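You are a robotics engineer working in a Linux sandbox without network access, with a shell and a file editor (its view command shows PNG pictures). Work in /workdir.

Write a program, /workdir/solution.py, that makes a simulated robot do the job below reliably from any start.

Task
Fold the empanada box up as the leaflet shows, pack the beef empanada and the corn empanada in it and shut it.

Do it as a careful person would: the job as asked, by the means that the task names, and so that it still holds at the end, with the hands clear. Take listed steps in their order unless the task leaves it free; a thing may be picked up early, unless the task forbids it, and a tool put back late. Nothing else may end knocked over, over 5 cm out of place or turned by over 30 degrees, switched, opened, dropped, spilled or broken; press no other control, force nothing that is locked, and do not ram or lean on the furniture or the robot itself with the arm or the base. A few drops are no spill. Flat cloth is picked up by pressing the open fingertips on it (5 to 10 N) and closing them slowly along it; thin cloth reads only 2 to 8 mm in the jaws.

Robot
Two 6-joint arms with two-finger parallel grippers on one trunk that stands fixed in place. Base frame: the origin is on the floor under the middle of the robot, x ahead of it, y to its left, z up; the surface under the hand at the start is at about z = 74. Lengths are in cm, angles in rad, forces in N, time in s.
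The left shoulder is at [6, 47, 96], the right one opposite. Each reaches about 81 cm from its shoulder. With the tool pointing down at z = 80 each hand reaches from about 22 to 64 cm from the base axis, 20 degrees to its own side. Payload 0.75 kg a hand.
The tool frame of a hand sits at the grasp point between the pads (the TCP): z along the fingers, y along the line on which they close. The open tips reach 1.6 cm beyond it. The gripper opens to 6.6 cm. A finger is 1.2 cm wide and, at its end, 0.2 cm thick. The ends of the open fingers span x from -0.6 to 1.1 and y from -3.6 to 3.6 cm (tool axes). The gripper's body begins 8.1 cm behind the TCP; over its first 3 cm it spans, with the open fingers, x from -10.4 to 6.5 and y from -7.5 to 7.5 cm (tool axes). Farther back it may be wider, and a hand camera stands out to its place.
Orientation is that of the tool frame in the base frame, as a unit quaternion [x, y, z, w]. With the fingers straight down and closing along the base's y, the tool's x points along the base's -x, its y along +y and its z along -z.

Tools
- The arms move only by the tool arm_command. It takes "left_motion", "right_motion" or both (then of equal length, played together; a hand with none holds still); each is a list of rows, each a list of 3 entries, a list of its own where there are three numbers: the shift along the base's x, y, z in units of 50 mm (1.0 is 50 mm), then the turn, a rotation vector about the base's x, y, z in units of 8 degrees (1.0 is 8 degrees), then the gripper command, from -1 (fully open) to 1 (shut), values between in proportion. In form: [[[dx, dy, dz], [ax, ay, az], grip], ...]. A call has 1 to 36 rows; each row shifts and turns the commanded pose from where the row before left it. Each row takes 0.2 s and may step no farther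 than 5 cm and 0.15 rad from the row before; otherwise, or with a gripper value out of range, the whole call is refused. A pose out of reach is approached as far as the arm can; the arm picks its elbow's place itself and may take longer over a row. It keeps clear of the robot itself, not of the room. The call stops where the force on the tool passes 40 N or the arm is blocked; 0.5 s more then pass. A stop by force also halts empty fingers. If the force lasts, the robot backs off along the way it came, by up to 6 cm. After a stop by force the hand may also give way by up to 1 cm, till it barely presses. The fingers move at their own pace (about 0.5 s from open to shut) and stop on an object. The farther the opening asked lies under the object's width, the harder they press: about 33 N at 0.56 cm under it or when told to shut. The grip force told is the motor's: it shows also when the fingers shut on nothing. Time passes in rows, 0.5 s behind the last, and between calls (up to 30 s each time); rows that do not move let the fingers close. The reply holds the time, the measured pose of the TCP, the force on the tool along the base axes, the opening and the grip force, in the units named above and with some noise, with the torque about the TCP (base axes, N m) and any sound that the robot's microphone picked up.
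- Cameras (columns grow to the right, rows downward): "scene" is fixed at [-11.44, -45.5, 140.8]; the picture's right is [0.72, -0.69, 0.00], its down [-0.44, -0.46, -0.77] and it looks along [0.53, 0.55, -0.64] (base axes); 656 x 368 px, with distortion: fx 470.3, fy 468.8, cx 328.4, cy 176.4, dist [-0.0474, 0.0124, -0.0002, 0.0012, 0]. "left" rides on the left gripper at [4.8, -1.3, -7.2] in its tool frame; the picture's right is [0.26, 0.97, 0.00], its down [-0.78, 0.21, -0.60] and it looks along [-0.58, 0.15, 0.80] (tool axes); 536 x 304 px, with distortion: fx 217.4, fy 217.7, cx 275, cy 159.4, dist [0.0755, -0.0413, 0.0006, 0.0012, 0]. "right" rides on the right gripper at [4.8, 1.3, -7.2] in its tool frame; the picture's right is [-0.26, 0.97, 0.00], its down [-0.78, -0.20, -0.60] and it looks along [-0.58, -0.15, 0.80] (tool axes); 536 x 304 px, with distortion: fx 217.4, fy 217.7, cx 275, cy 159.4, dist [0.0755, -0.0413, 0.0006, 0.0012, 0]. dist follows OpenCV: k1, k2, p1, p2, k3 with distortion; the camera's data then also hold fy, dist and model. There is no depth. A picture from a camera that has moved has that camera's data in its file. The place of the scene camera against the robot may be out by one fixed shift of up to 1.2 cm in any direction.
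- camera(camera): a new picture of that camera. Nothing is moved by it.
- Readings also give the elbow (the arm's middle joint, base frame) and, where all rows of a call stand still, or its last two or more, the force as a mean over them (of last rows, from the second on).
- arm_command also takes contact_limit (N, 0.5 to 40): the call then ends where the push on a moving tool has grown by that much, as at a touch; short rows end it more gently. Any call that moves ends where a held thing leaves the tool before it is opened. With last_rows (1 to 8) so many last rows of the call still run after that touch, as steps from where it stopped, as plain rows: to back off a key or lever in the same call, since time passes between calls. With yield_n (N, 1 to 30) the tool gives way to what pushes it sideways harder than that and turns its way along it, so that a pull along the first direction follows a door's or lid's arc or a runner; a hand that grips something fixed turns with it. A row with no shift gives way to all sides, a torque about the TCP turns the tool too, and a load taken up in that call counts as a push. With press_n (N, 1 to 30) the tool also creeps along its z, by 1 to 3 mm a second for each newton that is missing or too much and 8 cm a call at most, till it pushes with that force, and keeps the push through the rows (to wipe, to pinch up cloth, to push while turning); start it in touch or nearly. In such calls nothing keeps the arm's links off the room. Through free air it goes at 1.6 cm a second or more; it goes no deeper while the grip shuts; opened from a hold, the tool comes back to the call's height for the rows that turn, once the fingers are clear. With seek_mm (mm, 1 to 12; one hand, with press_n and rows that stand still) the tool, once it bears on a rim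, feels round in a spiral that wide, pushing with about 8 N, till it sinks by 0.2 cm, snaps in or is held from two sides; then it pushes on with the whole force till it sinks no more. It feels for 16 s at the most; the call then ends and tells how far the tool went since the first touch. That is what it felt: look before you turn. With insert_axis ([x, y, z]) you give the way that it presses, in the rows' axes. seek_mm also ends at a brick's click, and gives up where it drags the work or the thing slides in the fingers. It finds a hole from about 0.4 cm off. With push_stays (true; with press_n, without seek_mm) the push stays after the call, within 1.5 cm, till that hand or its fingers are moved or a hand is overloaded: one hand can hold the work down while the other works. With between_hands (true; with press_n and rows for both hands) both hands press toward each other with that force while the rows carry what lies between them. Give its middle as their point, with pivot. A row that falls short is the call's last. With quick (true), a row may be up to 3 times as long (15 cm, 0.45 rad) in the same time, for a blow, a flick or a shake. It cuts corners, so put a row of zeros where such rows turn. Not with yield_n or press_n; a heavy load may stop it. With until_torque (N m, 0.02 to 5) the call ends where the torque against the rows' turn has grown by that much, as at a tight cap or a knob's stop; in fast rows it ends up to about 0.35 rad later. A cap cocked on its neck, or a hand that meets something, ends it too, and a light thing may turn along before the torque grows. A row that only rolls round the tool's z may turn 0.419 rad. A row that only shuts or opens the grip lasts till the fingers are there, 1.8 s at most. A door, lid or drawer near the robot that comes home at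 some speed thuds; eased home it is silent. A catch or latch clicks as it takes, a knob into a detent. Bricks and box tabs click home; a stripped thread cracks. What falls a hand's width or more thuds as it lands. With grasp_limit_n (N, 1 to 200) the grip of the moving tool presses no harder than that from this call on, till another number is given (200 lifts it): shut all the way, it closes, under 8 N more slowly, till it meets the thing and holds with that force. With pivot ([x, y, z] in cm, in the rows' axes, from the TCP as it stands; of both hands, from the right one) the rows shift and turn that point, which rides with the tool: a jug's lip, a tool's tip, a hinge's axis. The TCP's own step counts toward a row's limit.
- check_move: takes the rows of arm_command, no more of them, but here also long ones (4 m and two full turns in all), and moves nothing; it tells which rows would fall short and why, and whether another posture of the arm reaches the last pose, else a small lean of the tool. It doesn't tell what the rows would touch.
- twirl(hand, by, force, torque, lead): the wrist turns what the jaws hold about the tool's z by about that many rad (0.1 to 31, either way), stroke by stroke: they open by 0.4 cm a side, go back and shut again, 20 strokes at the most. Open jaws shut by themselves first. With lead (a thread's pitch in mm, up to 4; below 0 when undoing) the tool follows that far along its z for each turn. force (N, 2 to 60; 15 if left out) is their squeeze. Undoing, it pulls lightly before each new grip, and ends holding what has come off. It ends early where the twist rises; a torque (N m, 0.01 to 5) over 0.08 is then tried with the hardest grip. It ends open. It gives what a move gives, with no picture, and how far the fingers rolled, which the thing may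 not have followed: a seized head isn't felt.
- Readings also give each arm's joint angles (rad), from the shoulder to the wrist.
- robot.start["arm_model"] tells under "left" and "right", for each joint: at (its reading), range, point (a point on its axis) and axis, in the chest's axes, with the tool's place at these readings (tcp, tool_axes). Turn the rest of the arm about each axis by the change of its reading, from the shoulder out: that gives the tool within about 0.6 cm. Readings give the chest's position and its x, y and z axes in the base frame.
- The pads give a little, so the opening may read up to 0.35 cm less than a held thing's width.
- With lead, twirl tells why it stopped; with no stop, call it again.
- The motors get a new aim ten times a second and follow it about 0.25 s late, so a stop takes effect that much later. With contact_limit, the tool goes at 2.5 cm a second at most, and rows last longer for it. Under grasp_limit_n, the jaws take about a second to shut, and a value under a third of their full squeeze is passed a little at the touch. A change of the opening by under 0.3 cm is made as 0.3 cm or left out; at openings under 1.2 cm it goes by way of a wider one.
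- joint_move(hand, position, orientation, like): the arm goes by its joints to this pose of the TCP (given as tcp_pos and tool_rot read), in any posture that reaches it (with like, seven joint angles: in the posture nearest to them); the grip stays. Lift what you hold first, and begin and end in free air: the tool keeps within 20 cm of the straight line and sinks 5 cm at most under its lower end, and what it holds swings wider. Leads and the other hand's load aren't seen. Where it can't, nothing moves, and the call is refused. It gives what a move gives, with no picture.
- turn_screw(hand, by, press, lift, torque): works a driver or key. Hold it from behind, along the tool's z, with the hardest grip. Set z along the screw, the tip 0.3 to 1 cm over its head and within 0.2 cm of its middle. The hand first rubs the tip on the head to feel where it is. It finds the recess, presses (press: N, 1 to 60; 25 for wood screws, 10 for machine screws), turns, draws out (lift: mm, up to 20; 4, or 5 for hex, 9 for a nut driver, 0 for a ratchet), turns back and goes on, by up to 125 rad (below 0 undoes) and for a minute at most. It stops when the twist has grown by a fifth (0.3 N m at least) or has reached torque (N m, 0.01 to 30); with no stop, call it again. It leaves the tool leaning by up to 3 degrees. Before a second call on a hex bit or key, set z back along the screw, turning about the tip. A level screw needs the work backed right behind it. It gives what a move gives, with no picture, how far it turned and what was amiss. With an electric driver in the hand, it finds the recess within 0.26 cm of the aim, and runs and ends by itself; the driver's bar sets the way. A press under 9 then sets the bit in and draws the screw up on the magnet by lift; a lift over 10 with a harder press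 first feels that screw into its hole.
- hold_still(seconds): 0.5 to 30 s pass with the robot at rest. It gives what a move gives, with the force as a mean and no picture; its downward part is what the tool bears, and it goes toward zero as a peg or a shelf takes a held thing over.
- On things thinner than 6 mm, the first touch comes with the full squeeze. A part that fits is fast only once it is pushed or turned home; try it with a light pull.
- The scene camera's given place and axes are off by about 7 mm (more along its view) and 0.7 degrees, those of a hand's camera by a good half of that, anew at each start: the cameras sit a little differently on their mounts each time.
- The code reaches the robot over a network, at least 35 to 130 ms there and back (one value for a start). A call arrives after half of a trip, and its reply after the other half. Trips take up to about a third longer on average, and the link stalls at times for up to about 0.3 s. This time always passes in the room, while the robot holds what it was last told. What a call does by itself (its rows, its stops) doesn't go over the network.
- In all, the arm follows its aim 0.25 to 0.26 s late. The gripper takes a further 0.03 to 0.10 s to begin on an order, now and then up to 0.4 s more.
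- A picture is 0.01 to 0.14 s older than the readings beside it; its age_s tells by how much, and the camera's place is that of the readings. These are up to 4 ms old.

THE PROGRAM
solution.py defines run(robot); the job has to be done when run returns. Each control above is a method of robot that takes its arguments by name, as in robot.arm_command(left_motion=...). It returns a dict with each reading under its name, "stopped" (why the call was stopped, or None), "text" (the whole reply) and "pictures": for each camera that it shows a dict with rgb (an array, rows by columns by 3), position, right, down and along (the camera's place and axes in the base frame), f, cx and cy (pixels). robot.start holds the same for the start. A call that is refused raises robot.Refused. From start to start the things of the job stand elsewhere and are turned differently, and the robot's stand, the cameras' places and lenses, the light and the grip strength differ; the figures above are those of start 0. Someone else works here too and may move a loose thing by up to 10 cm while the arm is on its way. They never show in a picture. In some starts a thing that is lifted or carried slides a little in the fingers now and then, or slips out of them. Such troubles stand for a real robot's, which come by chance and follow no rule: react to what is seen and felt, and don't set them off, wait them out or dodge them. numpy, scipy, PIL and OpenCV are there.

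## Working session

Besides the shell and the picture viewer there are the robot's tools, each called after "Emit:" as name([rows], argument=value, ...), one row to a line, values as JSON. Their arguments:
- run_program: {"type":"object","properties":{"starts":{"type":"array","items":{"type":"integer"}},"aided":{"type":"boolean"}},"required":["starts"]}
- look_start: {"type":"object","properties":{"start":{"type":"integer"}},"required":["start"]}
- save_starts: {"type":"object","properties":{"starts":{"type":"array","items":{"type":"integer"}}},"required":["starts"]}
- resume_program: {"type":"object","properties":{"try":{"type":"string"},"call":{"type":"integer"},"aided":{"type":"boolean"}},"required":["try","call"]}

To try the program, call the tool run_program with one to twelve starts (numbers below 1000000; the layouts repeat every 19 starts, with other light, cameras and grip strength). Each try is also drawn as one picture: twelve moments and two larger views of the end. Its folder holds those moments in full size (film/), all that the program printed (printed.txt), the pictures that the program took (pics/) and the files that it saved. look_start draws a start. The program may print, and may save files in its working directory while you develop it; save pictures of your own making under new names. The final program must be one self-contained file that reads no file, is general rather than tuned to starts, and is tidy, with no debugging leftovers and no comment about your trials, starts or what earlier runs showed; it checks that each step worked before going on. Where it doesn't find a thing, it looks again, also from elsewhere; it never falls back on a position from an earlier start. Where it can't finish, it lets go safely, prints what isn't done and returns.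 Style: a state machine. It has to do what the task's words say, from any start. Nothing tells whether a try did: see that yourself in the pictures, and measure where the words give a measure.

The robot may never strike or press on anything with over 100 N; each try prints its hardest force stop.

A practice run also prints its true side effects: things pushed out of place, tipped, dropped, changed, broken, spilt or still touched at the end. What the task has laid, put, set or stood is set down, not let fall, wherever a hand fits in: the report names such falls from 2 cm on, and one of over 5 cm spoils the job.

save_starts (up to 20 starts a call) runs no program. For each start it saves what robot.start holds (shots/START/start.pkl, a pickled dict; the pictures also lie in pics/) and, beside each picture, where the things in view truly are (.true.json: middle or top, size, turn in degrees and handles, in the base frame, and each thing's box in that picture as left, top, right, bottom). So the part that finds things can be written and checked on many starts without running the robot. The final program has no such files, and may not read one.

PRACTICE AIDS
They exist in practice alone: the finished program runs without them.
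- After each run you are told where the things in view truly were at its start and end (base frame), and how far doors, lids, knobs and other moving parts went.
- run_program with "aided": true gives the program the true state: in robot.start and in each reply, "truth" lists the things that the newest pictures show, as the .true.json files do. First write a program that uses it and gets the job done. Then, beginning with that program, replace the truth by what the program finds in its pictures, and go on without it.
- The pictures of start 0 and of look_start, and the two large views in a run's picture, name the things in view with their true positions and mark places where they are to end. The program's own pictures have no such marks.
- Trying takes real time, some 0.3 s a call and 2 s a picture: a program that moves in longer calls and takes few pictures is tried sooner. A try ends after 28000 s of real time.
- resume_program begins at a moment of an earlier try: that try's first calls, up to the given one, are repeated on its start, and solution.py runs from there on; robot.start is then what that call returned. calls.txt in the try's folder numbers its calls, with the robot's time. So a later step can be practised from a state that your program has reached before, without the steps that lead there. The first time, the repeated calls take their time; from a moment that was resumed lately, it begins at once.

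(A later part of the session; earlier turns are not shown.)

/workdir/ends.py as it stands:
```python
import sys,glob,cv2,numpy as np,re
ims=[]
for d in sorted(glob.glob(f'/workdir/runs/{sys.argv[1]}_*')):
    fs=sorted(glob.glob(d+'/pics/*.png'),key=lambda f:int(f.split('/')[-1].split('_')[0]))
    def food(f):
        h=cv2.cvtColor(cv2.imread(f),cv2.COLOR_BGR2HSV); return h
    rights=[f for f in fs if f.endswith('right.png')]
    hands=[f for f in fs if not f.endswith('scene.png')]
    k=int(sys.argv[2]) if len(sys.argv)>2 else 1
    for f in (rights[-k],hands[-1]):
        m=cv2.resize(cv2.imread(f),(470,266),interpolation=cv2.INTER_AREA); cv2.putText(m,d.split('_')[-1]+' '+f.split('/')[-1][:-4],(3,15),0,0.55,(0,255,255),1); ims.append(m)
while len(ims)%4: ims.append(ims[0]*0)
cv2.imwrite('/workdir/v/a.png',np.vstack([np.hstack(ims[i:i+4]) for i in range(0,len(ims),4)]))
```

```bash
cd /workdir; python3 ends.py 088; cat src/h_move.py
```

```text
# ---------------------------------------------------------------- moving the box about

CENTROID = vec([[0, 6.4, 0]])
TRUNK_RADIUS, DRAG_FORCE, REGRIP = 17.0, 20.0, 40.0


class Handle:
    """A way to take the box along: pressing on a flat panel, or gripping a standing side."""

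    def __init__(self, hand, point, R, pivot, pressed, cost):
        self.hand, self.point, self.R, self.pivot, self.pressed, self.cost = hand, point, R, pivot, pressed, cost

    def clear_of(self, standing):
        balls = hand_balls(self.point + np.outer((0, 5), UP) - self.R @ self.pivot, self.R, OPEN)[:, BODY]
        return (cKDTree(standing).query(balls)[0] - RADII[BODY]).min() > 1

    def box_pose(self, arm):
        """Where the box is while this arm has it by this handle."""
        axes = arm.pose()[1] @ self.R.T
        yaw = np.arctan2(axes[1, 0], axes[0, 0])
        return *(arm.point(self.pivot) - turn_z(yaw) @ self.point)[:2], yaw

    def usable(self, rig, poses):
        """At which box poses the arm reaches this handle and keeps clear of the room."""
        p = placed(poses, (self.point - self.R @ self.pivot)[None])[:, 0]
        R = turn_z(poses[:, 2]) @ self.R
        good = joint_margin(rig.belief.joints(self.hand, p, R, sag=False)) > 0.07
        balls = hand_balls(p[good], R[good], OPEN if self.pressed else 3.0)
        good[good] = ((rig.room.clearance(balls) - RADII).min(1) > 1.2) & (rig.room.inside_table(p[good]) > 4)
        return good


def handles(angles):
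    found = []
    for name in ('side+', 'side-'):
        if abs(deg(angles[INDEX[name]]) - 90) < 40:
            found += [Handle(hand, vec(HINGE[INDEX[name], 0], y, 1.8), tool_axes(leaning(EY, lean), side * EX), TIP,
                             False, abs(lean) / 3 + (hand == 'right') * 3)
                      for hand in SIGN for y in (3.5, -3.5) for lean in (0, 25, -25) for side in (1, -1)]
    standing = standing_points(angles)
    if found:
        return [handle for handle in found if handle.clear_of(standing)]
    holds = holds_on(lying_flat(angles, ('floor', 'back', 'lid', 'front', 'side+', 'side-')), standing)
    return [Handle('left', hold.spot, hold.R, hold.pivot, True, hold.lean / 3 + norm(hold.spot - CENTROID) / 2)
            for hold in holds[::7] if 0 < hold.lean < 30]


class Chart:
    """A grid of box poses round the present one; free are those with room, or with at most `squeeze` less than now."""

    def __init__(self, rig, turning, squeeze):
        self.rig, here = rig, rig.belief.pose
        poses = pose_grid(here, (30, 40, 3.7 * turning), (1.5, 2.0, rad(10)))
        poses = poses[np.abs(poses[:, 0, 0, 0] - 40) < 19][:, np.abs(poses[0, :, 0, 1] - 16) < 31]
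        self.shape, self.poses = poses.shape[:3], poses.reshape(-1, 3)
        self.start = norm(self.poses - here, axis=1).argmin()
        card = card_points(rig.belief.angles)[0][:len(EDGE_POINT[::2]):3]
        points = placed(self.poses, card)
        self.room = np.min([rig.room.flat_clearance(points[:, card[:, 2] < 4]).min(1),
                            rig.room.clearance(points[:, card[:, 2] > 3]).min(1, initial=99),
                            norm(points[..., :2], axis=-1).min(1) - TRUNK_RADIUS,
                            rig.room.inside_table(placed(self.poses, CENTROID))[:, 0] - 4], 0)
        self.free = self.room > min(1.2, self.room[self.start] - squeeze)
        index = np.arange(len(self.poses)).reshape(self.shape)
        links = [(index[tuple(slice(max(0, -k), n - max(0, k)) for k, n in zip(step, self.shape))].ravel(),
                  index[tuple(slice(max(0, k), n - max(0, -k)) for k, n in zip(step, self.shape))].ravel())
                 for step in np.argwhere(np.ones((3, 3, 3)))[:13] - 1]
        self.a, self.b = np.concatenate(links, 1)
        self.length = (norm((self.poses[self.a] - self.poses[self.b]) * [1, 1, 12], axis=1)
                       * np.interp(self.room[[self.a, self.b]].min(0), (-3, 0, 4), (30, 3, 1)))

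    def search(self, ways):
        """How far it is to each pose by these handles, changing between them as needed.

        The graph has one layer of poses with the box let go, and one for each handle.
        """
        count, edges = len(self.poses), []
        for layer, handle in enumerate(ways, 1):
            usable = self.free.copy()
            usable[usable] = handle.usable(self.rig, self.poses[usable])
            both, places = usable[self.a] & usable[self.b], np.flatnonzero(usable)
            edges += [(self.a[both] + layer * count, self.b[both] + layer * count, self.length[both]),
                      (places, places + layer * count, np.full(len(places), (handle.cost + REGRIP) / 2))]
        a, b, length = (np.concatenate(part) for part in zip(*edges))
        graph = coo_matrix((length, (a, b)), ((len(ways) + 1) * count,) * 2)
        costs, self.parents = dijkstra(graph, directed=False, indices=self.start, return_predecessors=True)
        return costs[:count]

    def first_leg(self, goal):
        """The number of the first handle on the way to a pose, and the poses along which it takes the box."""
        nodes = [goal]
        while nodes[0] != self.start:
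            nodes.insert(0, self.parents[nodes[0]])
        layers, places = np.divmod(nodes[1:], len(self.poses))
        return layers[0] - 1, self.poses[places[:(layers == 0).argmax()]]


def plan_move(rig, suits, least, home, squeeze=0.1):
    """A handle and a route toward a pose that `suits` (a scoring function) better than `least`, or None."""
    ways = [handle for handle in sorted(handles(rig.belief.angles), key=lambda handle: handle.cost)
            if not handle.pressed or handle.usable(rig, rig.belief.pose[None])[0]][:48]
    if not ways:
        return None
    chart = Chart(rig, not ways[0].pressed, squeeze)
    away, cramp = chart.poses - home, np.maximum(3 + ways[0].pressed - chart.room, 0) / 10
    price = chart.search(ways) / 500 + norm(away[:, :2], axis=1) / 100 + np.abs(wrap(away[:, 2])) / 5 + cramp
    price[chart.start] = np.inf
    best, value = None, -np.inf
    for k in np.argsort(price)[:np.isfinite(price).sum()]:
        if 1 - price[k] <= value:
            break
        needed = max(least + cramp[k] * (least > 0), value + price[k])
        score = suits(chart.poses[k], needed)
        if score > needed:
            best, value = k, score - price[k]
    if best is None:
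        return plan_move(rig, suits, least, home, squeeze + 1) if least == 0 and squeeze < 2 else None
    way, route = chart.first_leg(best)
    return ways[way], route


def move_box(rig, handle, route):
    arm, high = rig.arms[handle.hand], 3.5 if handle.pressed else 5.5
    park(rig, rig.arms[OTHER[handle.hand]])
    rig.approach(arm, handle.point + high * UP, handle.R, handle.pivot, OPEN)
    check_box(rig, arm)
    if handle.pressed:
        rig.play(rig.path(arm).to(handle.point + 0.6 * UP).to(handle.point, push=-DRAG_FORCE * UP, rows=3))
    else:
        rig.play(rig.path(arm).to(handle.point + 4 * UP, gap=4.0).to(handle.point, step=1.2).to(gap=0, rows=3))
        if not arm.holds_card():
            raise Trouble('the side is not in the fingers')
    route = route + np.linspace(1, 0, len(route))[:, None] * (rig.belief.pose - route[0])
    for _ in range(2):
        route[1:-1] = (route[:-2] + 2 * route[1:-1] + route[2:]) / 4
    path = Path(arm)
    for before, pose in zip(route, route[1:]):
        origin, axes = on_table(pose)
        push = handle.pressed * DRAG_FORCE * (0.22 * unit((pose - before) * [1, 1, 0]) - UP)
        path.to(origin + axes @ handle.point, axes @ handle.R, push=push, step=1.4)
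    path.to(push=-0.7 * handle.pressed * DRAG_FORCE * UP, rows=3)
    try:
        rig.play(path, holding=not handle.pressed)
    finally:
        rig.belief.expect_box(*handle.box_pose(arm), 1.0, 0.05)
    path = rig.path(arm) if handle.pressed else rig.path(arm).to(gap=3.0, rows=3)
    rig.play(path.by(high * UP, push=ZERO, rows=3).to(gap=OPEN))
```

```bash
cd /workdir; ls; ls src; free -m
```

```text
__pycache__
bias.txt
build.py
built.py
ctl.py
dev.py
dev34.py
dev34b.py
devtools.py
ends.py
exp.py
feas.py
geo0.py
id1.py
id2.py
id3.py
kin.py
lg
ll
mock.py
mockall
mont.py
offl.py
pics
runs
shots
solution.py
solution_v1.py
solution_v2.py
solution_v3.py
src
start0
t1.py
t10.py
t11.py
t12.py
t13.py
t2.py
t3.py
t30.py
t4.py
t5.py
t6.py
t7.py
t8.py
t9.py
v
vis.py
vis0.py
a_geom.py
b_vision.py
c_motion.py
d_room.py
e_plan.py
f_steps.py
g_look.py
h_move.py
i_pack.py
j_main.py
               total        used        free      shared  buff/cache   available
Mem:            3984         381        3396          13         450        3603
Swap:              0           0           0
```

View /workdir/v/a.png

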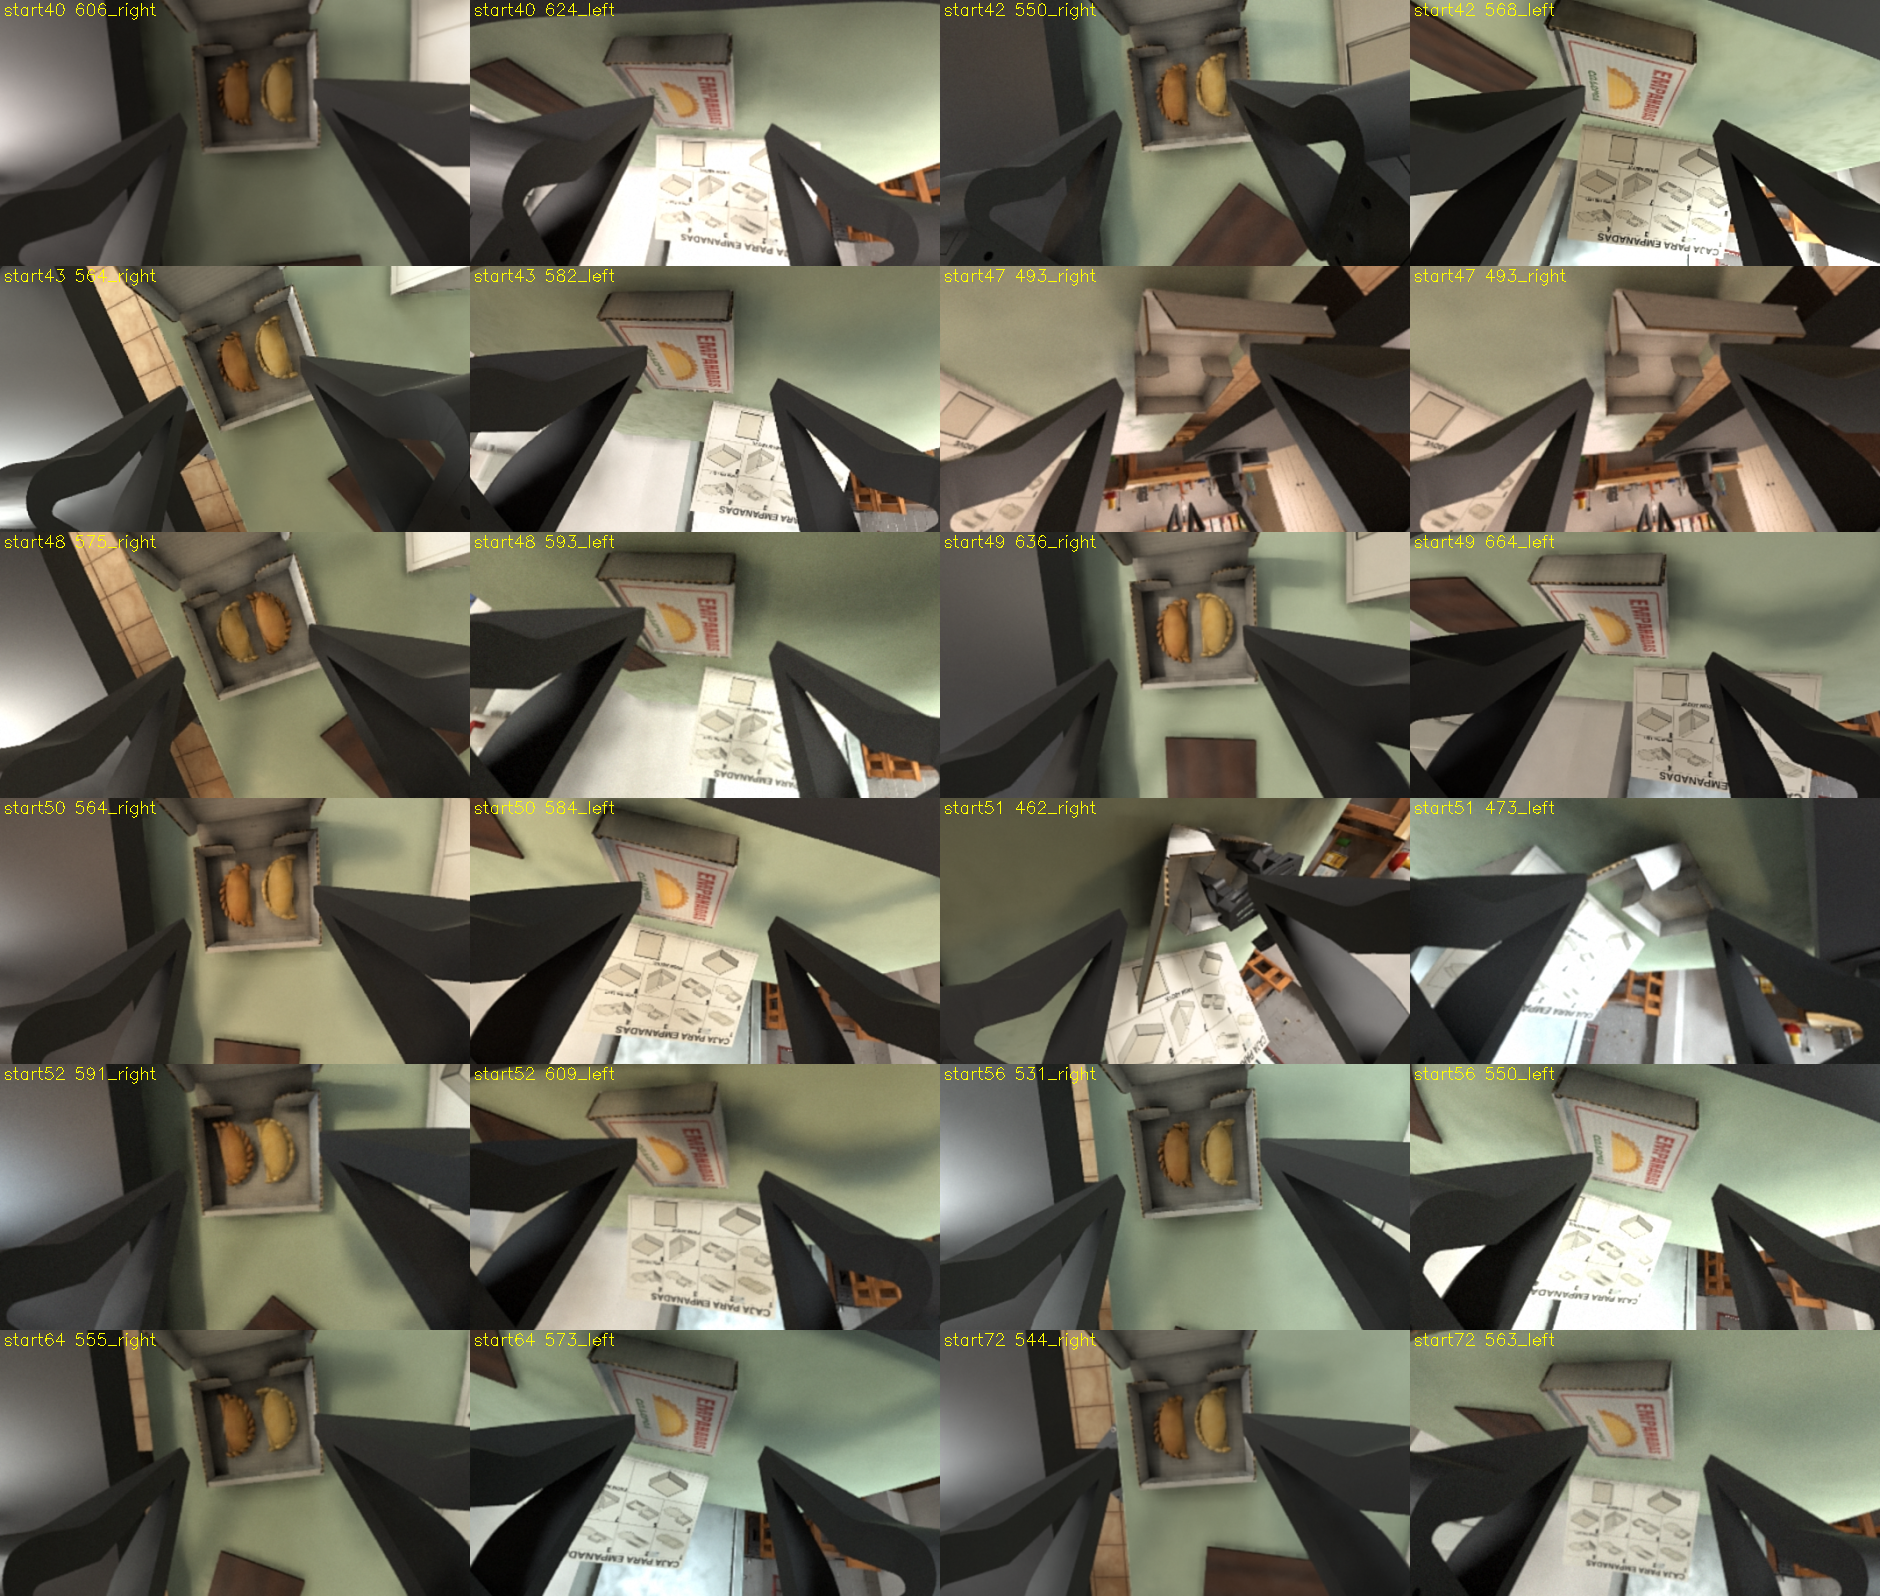

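```bash
cd /workdir; ls runs | tail -15; ls runs/088_start47; grep -ril "min left\|until" runs/088* 2>/dev/null | head; tail -5 runs/088_start47/printed.txt; tail -3 runs/088_start47/calls.txt; cat mock.py | head -60
```

```text
085_start34
086_start34
087_start53
088_start40
088_start42
088_start43
088_start47
088_start48
088_start49
088_start50
088_start51
088_start52
088_start56
088_start64
088_start72
calls.txt
film
film.png
pics
printed.txt
solution.py
flap: out of the right arm's reach
451 1386.9 s arm_command
452 1391.1 s arm_command
453 1391.1 s camera
"kinematic stand-in for the robot with perfect seeing, to test planning: python3 mock.py START..."
import sys,os,runpy,copy,traceback; sys.path.insert(0,'/workdir')
from devtools import *
import devtools,vis0
class Mock:
    class Refused(Exception): pass
    def __init__(s,i):
        s.start=pickle.load(open(f'/workdir/shots/{i}/start.pkl','rb')); s.th={t['name']:t for t in vis0.startthings(i)}; s.room=pickle.load(open(f'/workdir/v/room{i}.pkl','rb'))
        s.start['truth']=[]; s.r={k:v for k,v in s.start.items() if k!='pictures'}; s.r['text']='heard: click'
        s.c={h:(vec(s.r[h+'_tcp_pos']),Rotation.from_quat(s.r[h+'_tool_rot']).as_matrix()) for h in SIGN}; s.rows=0; s.calls=0; s.pics=0; s.lim=200
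        s.loose=[vec(*s.th[n]['centre'][:2],rad(s.th[n]['yaw'])) for n in ('beef empanada','corn empanada')]; s.packed=[]
    def reply(s):
        s.calls+=1; s.r['time_s']=s.rows*0.2
        for h,(p,R) in s.c.items():
            s.r[h+'_tcp_pos']=p.tolist(); s.r[h+'_tool_rot']=Rotation.from_matrix(R).as_quat().tolist(); s.r[h+'_joint angles']=np.insert(inverse(h,p,R),2,0).tolist()
        return dict(s.r)
    def arm_command(s,**k):
        s.lim=k.get('grasp_limit_n',s.lim)
        for h in SIGN:
            rows=k.get(h+'_motion') or []; assert len(rows)<=36
            for d,w,g in rows:
                assert norm(d)<=1 and norm(w)*rad(8)<=0.15 and -1<=g<=1,(d,w,g)
                s.c[h]=(s.c[h][0]+5*vec(d),turn(vec(w)*rad(8))@s.c[h][1]); s.r[h+'_opening']=max(0.3 if s.lim>10 else 4.2,3.3*(1-g)); s.rows+=1
        return s.reply()
    def hold_still(s,seconds): s.rows+=5*seconds; return s.reply()
    def joint_move(s,hand,position,orientation,like): s.c[hand]=(vec(position),Rotation.from_quat(orientation).as_matrix()); return s.reply()
    def camera(s,camera): s.pics+=1; return dict(s.reply(),pictures={camera:None})
class MockRig(DevRig):
    def view(s,camera,picture=None):
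        if picture is not None: s.__dict__.setdefault('first',{})[camera]=Rig.view(s,camera,picture)
        else: s.robot.camera(camera=camera)
        v=copy.copy(s.first[camera]); v.n=0; v.marks=types.SimpleNamespace(matched=np.ones(99,bool),hidden=np.zeros(99,bool),shown=np.ones(99,bool))
        if camera in s.arms: a=s.arms[camera]; v.t=a.read_p+a.read_R@v.mount[1]
        return v
SET=Pack.set_down
def patch(m):
    def find(belief,*a): belief.expect_box(*m.room['box'],1,.1); return belief
    def room(rig,*a): rig.room.board,rig.room.leaflet,rig.room.table=m.room['board'],m.room['leaflet'],m.room['table']
    def down(s,rig,arm,way,frame,pose):
        SET(s,rig,arm,way,frame,pose)
        if pose==s.place: m.loose=[p for p in m.loose if norm((p-s.pastry)[:2])>1]; m.packed.append(vec(way[3]*3.2,0.6,0))
    ORIG['match_box']=lambda *a:True; S.explain=lambda b,*a:b; S.find_box=find; S.map_room=room; Belief.calibrate_mount=lambda *a:True; S.locate_board=lambda *a:(m.room['board'],1)
    ORIG['find_pastries']=lambda rig,v:m.loose+[vec(*placed(rig.belief.pose,p[None])[0,:2],rig.belief.pose[2]+np.pi/2) for p in m.packed]; Pack.set_down=down; Pack.check_place=lambda *a:0
if __name__=='__main__':
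  for i in sys.argv[1:]:
    os.makedirs(f'/tmp/mock/{i}',exist_ok=True); os.chdir(f'/tmp/mock/{i}'); m=Mock(int(i)); patch(m); t=time.time(); out=sys.stdout; sys.stdout=open('printed.txt','w')
    p=drive(m,rig=MockRig,stop=lambda p:sum(p.troubles.values())>=2); sys.stdout=out
    L=open('log.txt').read().split('\n')
    print(i,p.state,f'{m.rows*0.2:.0f}s {m.calls}c {m.pics}p cpu{time.time()-t:.0f}',' '.join('M' if l[:4]=='MOVE' else l[:90] if l[0]=='!' else l.split()[1][:2]+re.search(r' (\d\.\d)\d (.)',l).expand(r'\2\1') for l in L if l[:4] in('MOVE','JOB ') or l[:2]=='!!'),flush=True)
```

```bash
cd /workdir; cmp solution.py solution_v3.py && echo same; ( /usr/bin/time -v python3 mock.py 9 > /tmp/mock9.txt 2> /tmp/mock9.err; tail -3 /tmp/mock9.txt; grep -i "maximum res\|elapsed" /tmp/mock9.err ) 2>&1 | cut -c1-200
```

```text
same
```

```bash
cd /workdir; cat /tmp/mock9.err | tail -3; cat > /tmp/memrun.py <<'E'
import resource,sys,runpy
sys.argv=['mock.py']+sys.argv[1:]
runpy.run_path('/workdir/mock.py',run_name='__main__')
print('peak MB',resource.getrusage(resource.RUSAGE_SELF).ru_maxrss/1024)
E
time python3 /tmp/memrun.py 9 2>&1 | tail -3 | cut -c1-400
```

```text
bash: line 445: /usr/bin/time: No such file or directory
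9 done 1197s 548c 116p cpu43 M Sir1.0 M Fol0.8 M Sir1.0 Fol0.8 Eal1.0 Eal1.0 Eal1.0 M Eal1.0 M Tol0.6 Frl0.6 Lir1.0 Wir0.8 Wir1.0 M Wir1.0 Wir1.0 M Flr1.0 Bar0.6 M Par1.0 Par0.9 Shl0.9
peak MB 718.8671875
real	0m43.151s
user	0m40.689s
sys	0m2.732s
```

```bash
cd /workdir; grep -n "self.views\|\.append(view\|history\|cache\|lru" src/*.py | head -30; sed -n 1,140p src/h_move.py
```

```text
src/g_look.py:320:            views.append(view)


# ---------------------------------------------------------------- moving the box about

CENTROID = vec([[0, 6.4, 0]])
TRUNK_RADIUS, DRAG_FORCE, REGRIP = 17.0, 20.0, 40.0


class Handle:
    """A way to take the box along: pressing on a flat panel, or gripping a standing side."""

    def __init__(self, hand, point, R, pivot, pressed, cost):
        self.hand, self.point, self.R, self.pivot, self.pressed, self.cost = hand, point, R, pivot, pressed, cost

    def clear_of(self, standing):
        balls = hand_balls(self.point + np.outer((0, 5), UP) - self.R @ self.pivot, self.R, OPEN)[:, BODY]
        return (cKDTree(standing).query(balls)[0] - RADII[BODY]).min() > 1

    def box_pose(self, arm):
        """Where the box is while this arm has it by this handle."""
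        axes = arm.pose()[1] @ self.R.T
        yaw = np.arctan2(axes[1, 0], axes[0, 0])
        return *(arm.point(self.pivot) - turn_z(yaw) @ self.point)[:2], yaw

    def usable(self, rig, poses):
        """At which box poses the arm reaches this handle and keeps clear of the room."""
        p = placed(poses, (self.point - self.R @ self.pivot)[None])[:, 0]
        R = turn_z(poses[:, 2]) @ self.R
        good = joint_margin(rig.belief.joints(self.hand, p, R, sag=False)) > 0.07
        balls = hand_balls(p[good], R[good], OPEN if self.pressed else 3.0)
        good[good] = ((rig.room.clearance(balls) - RADII).min(1) > 1.2) & (rig.room.inside_table(p[good]) > 4)
        return good


def handles(angles):
    found = []
    for name in ('side+', 'side-'):
        if abs(deg(angles[INDEX[name]]) - 90) < 40:
            found += [Handle(hand, vec(HINGE[INDEX[name], 0], y, 1.8), tool_axes(leaning(EY, lean), side * EX), TIP,
                             False, abs(lean) / 3 + (hand == 'right') * 3)
                      for hand in SIGN for y in (3.5, -3.5) for lean in (0, 25, -25) for side in (1, -1)]
    standing = standing_points(angles)
    if found:
        return [handle for handle in found if handle.clear_of(standing)]
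    holds = holds_on(lying_flat(angles, ('floor', 'back', 'lid', 'front', 'side+', 'side-')), standing)
    return [Handle('left', hold.spot, hold.R, hold.pivot, True, hold.lean / 3 + norm(hold.spot - CENTROID) / 2)
            for hold in holds[::7] if 0 < hold.lean < 30]


class Chart:
    """A grid of box poses round the present one; free are those with room, or with at most `squeeze` less than now."""

    def __init__(self, rig, turning, squeeze):
        self.rig, here = rig, rig.belief.pose
        poses = pose_grid(here, (30, 40, 3.7 * turning), (1.5, 2.0, rad(10)))
        poses = poses[np.abs(poses[:, 0, 0, 0] - 40) < 19][:, np.abs(poses[0, :, 0, 1] - 16) < 31]
        self.shape, self.poses = poses.shape[:3], poses.reshape(-1, 3)
        self.start = norm(self.poses - here, axis=1).argmin()
        card = card_points(rig.belief.angles)[0][:len(EDGE_POINT[::2]):3]
        points = placed(self.poses, card)
        self.room = np.min([rig.room.flat_clearance(points[:, card[:, 2] < 4]).min(1),
                            rig.room.clearance(points[:, card[:, 2] > 3]).min(1, initial=99),
                            norm(points[..., :2], axis=-1).min(1) - TRUNK_RADIUS,
                            rig.room.inside_table(placed(self.poses, CENTROID))[:, 0] - 4], 0)
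        self.free = self.room > min(1.2, self.room[self.start] - squeeze)
        index = np.arange(len(self.poses)).reshape(self.shape)
        links = [(index[tuple(slice(max(0, -k), n - max(0, k)) for k, n in zip(step, self.shape))].ravel(),
                  index[tuple(slice(max(0, k), n - max(0, -k)) for k, n in zip(step, self.shape))].ravel())
                 for step in np.argwhere(np.ones((3, 3, 3)))[:13] - 1]
        self.a, self.b = np.concatenate(links, 1)
        self.length = (norm((self.poses[self.a] - self.poses[self.b]) * [1, 1, 12], axis=1)
                       * np.interp(self.room[[self.a, self.b]].min(0), (-3, 0, 4), (30, 3, 1)))

    def search(self, ways):
        """How far it is to each pose by these handles, changing between them as needed.

        The graph has one layer of poses with the box let go, and one for each handle.
        """
        count, edges = len(self.poses), []
        for layer, handle in enumerate(ways, 1):
            usable = self.free.copy()
            usable[usable] = handle.usable(self.rig, self.poses[usable])
            both, places = usable[self.a] & usable[self.b], np.flatnonzero(usable)
            edges += [(self.a[both] + layer * count, self.b[both] + layer * count, self.length[both]),
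                      (places, places + layer * count, np.full(len(places), (handle.cost + REGRIP) / 2))]
        a, b, length = (np.concatenate(part) for part in zip(*edges))
        graph = coo_matrix((length, (a, b)), ((len(ways) + 1) * count,) * 2)
        costs, self.parents = dijkstra(graph, directed=False, indices=self.start, return_predecessors=True)
        return costs[:count]

    def first_leg(self, goal):
        """The number of the first handle on the way to a pose, and the poses along which it takes the box."""
        nodes = [goal]
        while nodes[0] != self.start:
            nodes.insert(0, self.parents[nodes[0]])
        layers, places = np.divmod(nodes[1:], len(self.poses))
        return layers[0] - 1, self.poses[places[:(layers == 0).argmax()]]


def plan_move(rig, suits, least, home, squeeze=0.1):
    """A handle and a route toward a pose that `suits` (a scoring function) better than `least`, or None."""
    ways = [handle for handle in sorted(handles(rig.belief.angles), key=lambda handle: handle.cost)
            if not handle.pressed or handle.usable(rig, rig.belief.pose[None])[0]][:48]
    if not ways:
        return None
    chart = Chart(rig, not ways[0].pressed, squeeze)
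    away, cramp = chart.poses - home, np.maximum(3 + ways[0].pressed - chart.room, 0) / 10
    price = chart.search(ways) / 500 + norm(away[:, :2], axis=1) / 100 + np.abs(wrap(away[:, 2])) / 5 + cramp
    price[chart.start] = np.inf
    best, value = None, -np.inf
    for k in np.argsort(price)[:np.isfinite(price).sum()]:
        if 1 - price[k] <= value:
            break
        needed = max(least + cramp[k] * (least > 0), value + price[k])
        score = suits(chart.poses[k], needed)
        if score > needed:
            best, value = k, score - price[k]
    if best is None:
        return plan_move(rig, suits, least, home, squeeze + 1) if least == 0 and squeeze < 2 else None
    way, route = chart.first_leg(best)
    return ways[way], route


def move_box(rig, handle, route):
    arm, high = rig.arms[handle.hand], 3.5 if handle.pressed else 5.5
    park(rig, rig.arms[OTHER[handle.hand]])
    rig.approach(arm, handle.point + high * UP, handle.R, handle.pivot, OPEN)
    check_box(rig, arm)
    if handle.pressed:
        rig.play(rig.path(arm).to(handle.point + 0.6 * UP).to(handle.point, push=-DRAG_FORCE * UP, rows=3))
    else:
        rig.play(rig.path(arm).to(handle.point + 4 * UP, gap=4.0).to(handle.point, step=1.2).to(gap=0, rows=3))
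        if not arm.holds_card():
            raise Trouble('the side is not in the fingers')
    route = route + np.linspace(1, 0, len(route))[:, None] * (rig.belief.pose - route[0])
    for _ in range(2):
        route[1:-1] = (route[:-2] + 2 * route[1:-1] + route[2:]) / 4
    path = Path(arm)
    for before, pose in zip(route, route[1:]):
        origin, axes = on_table(pose)
```

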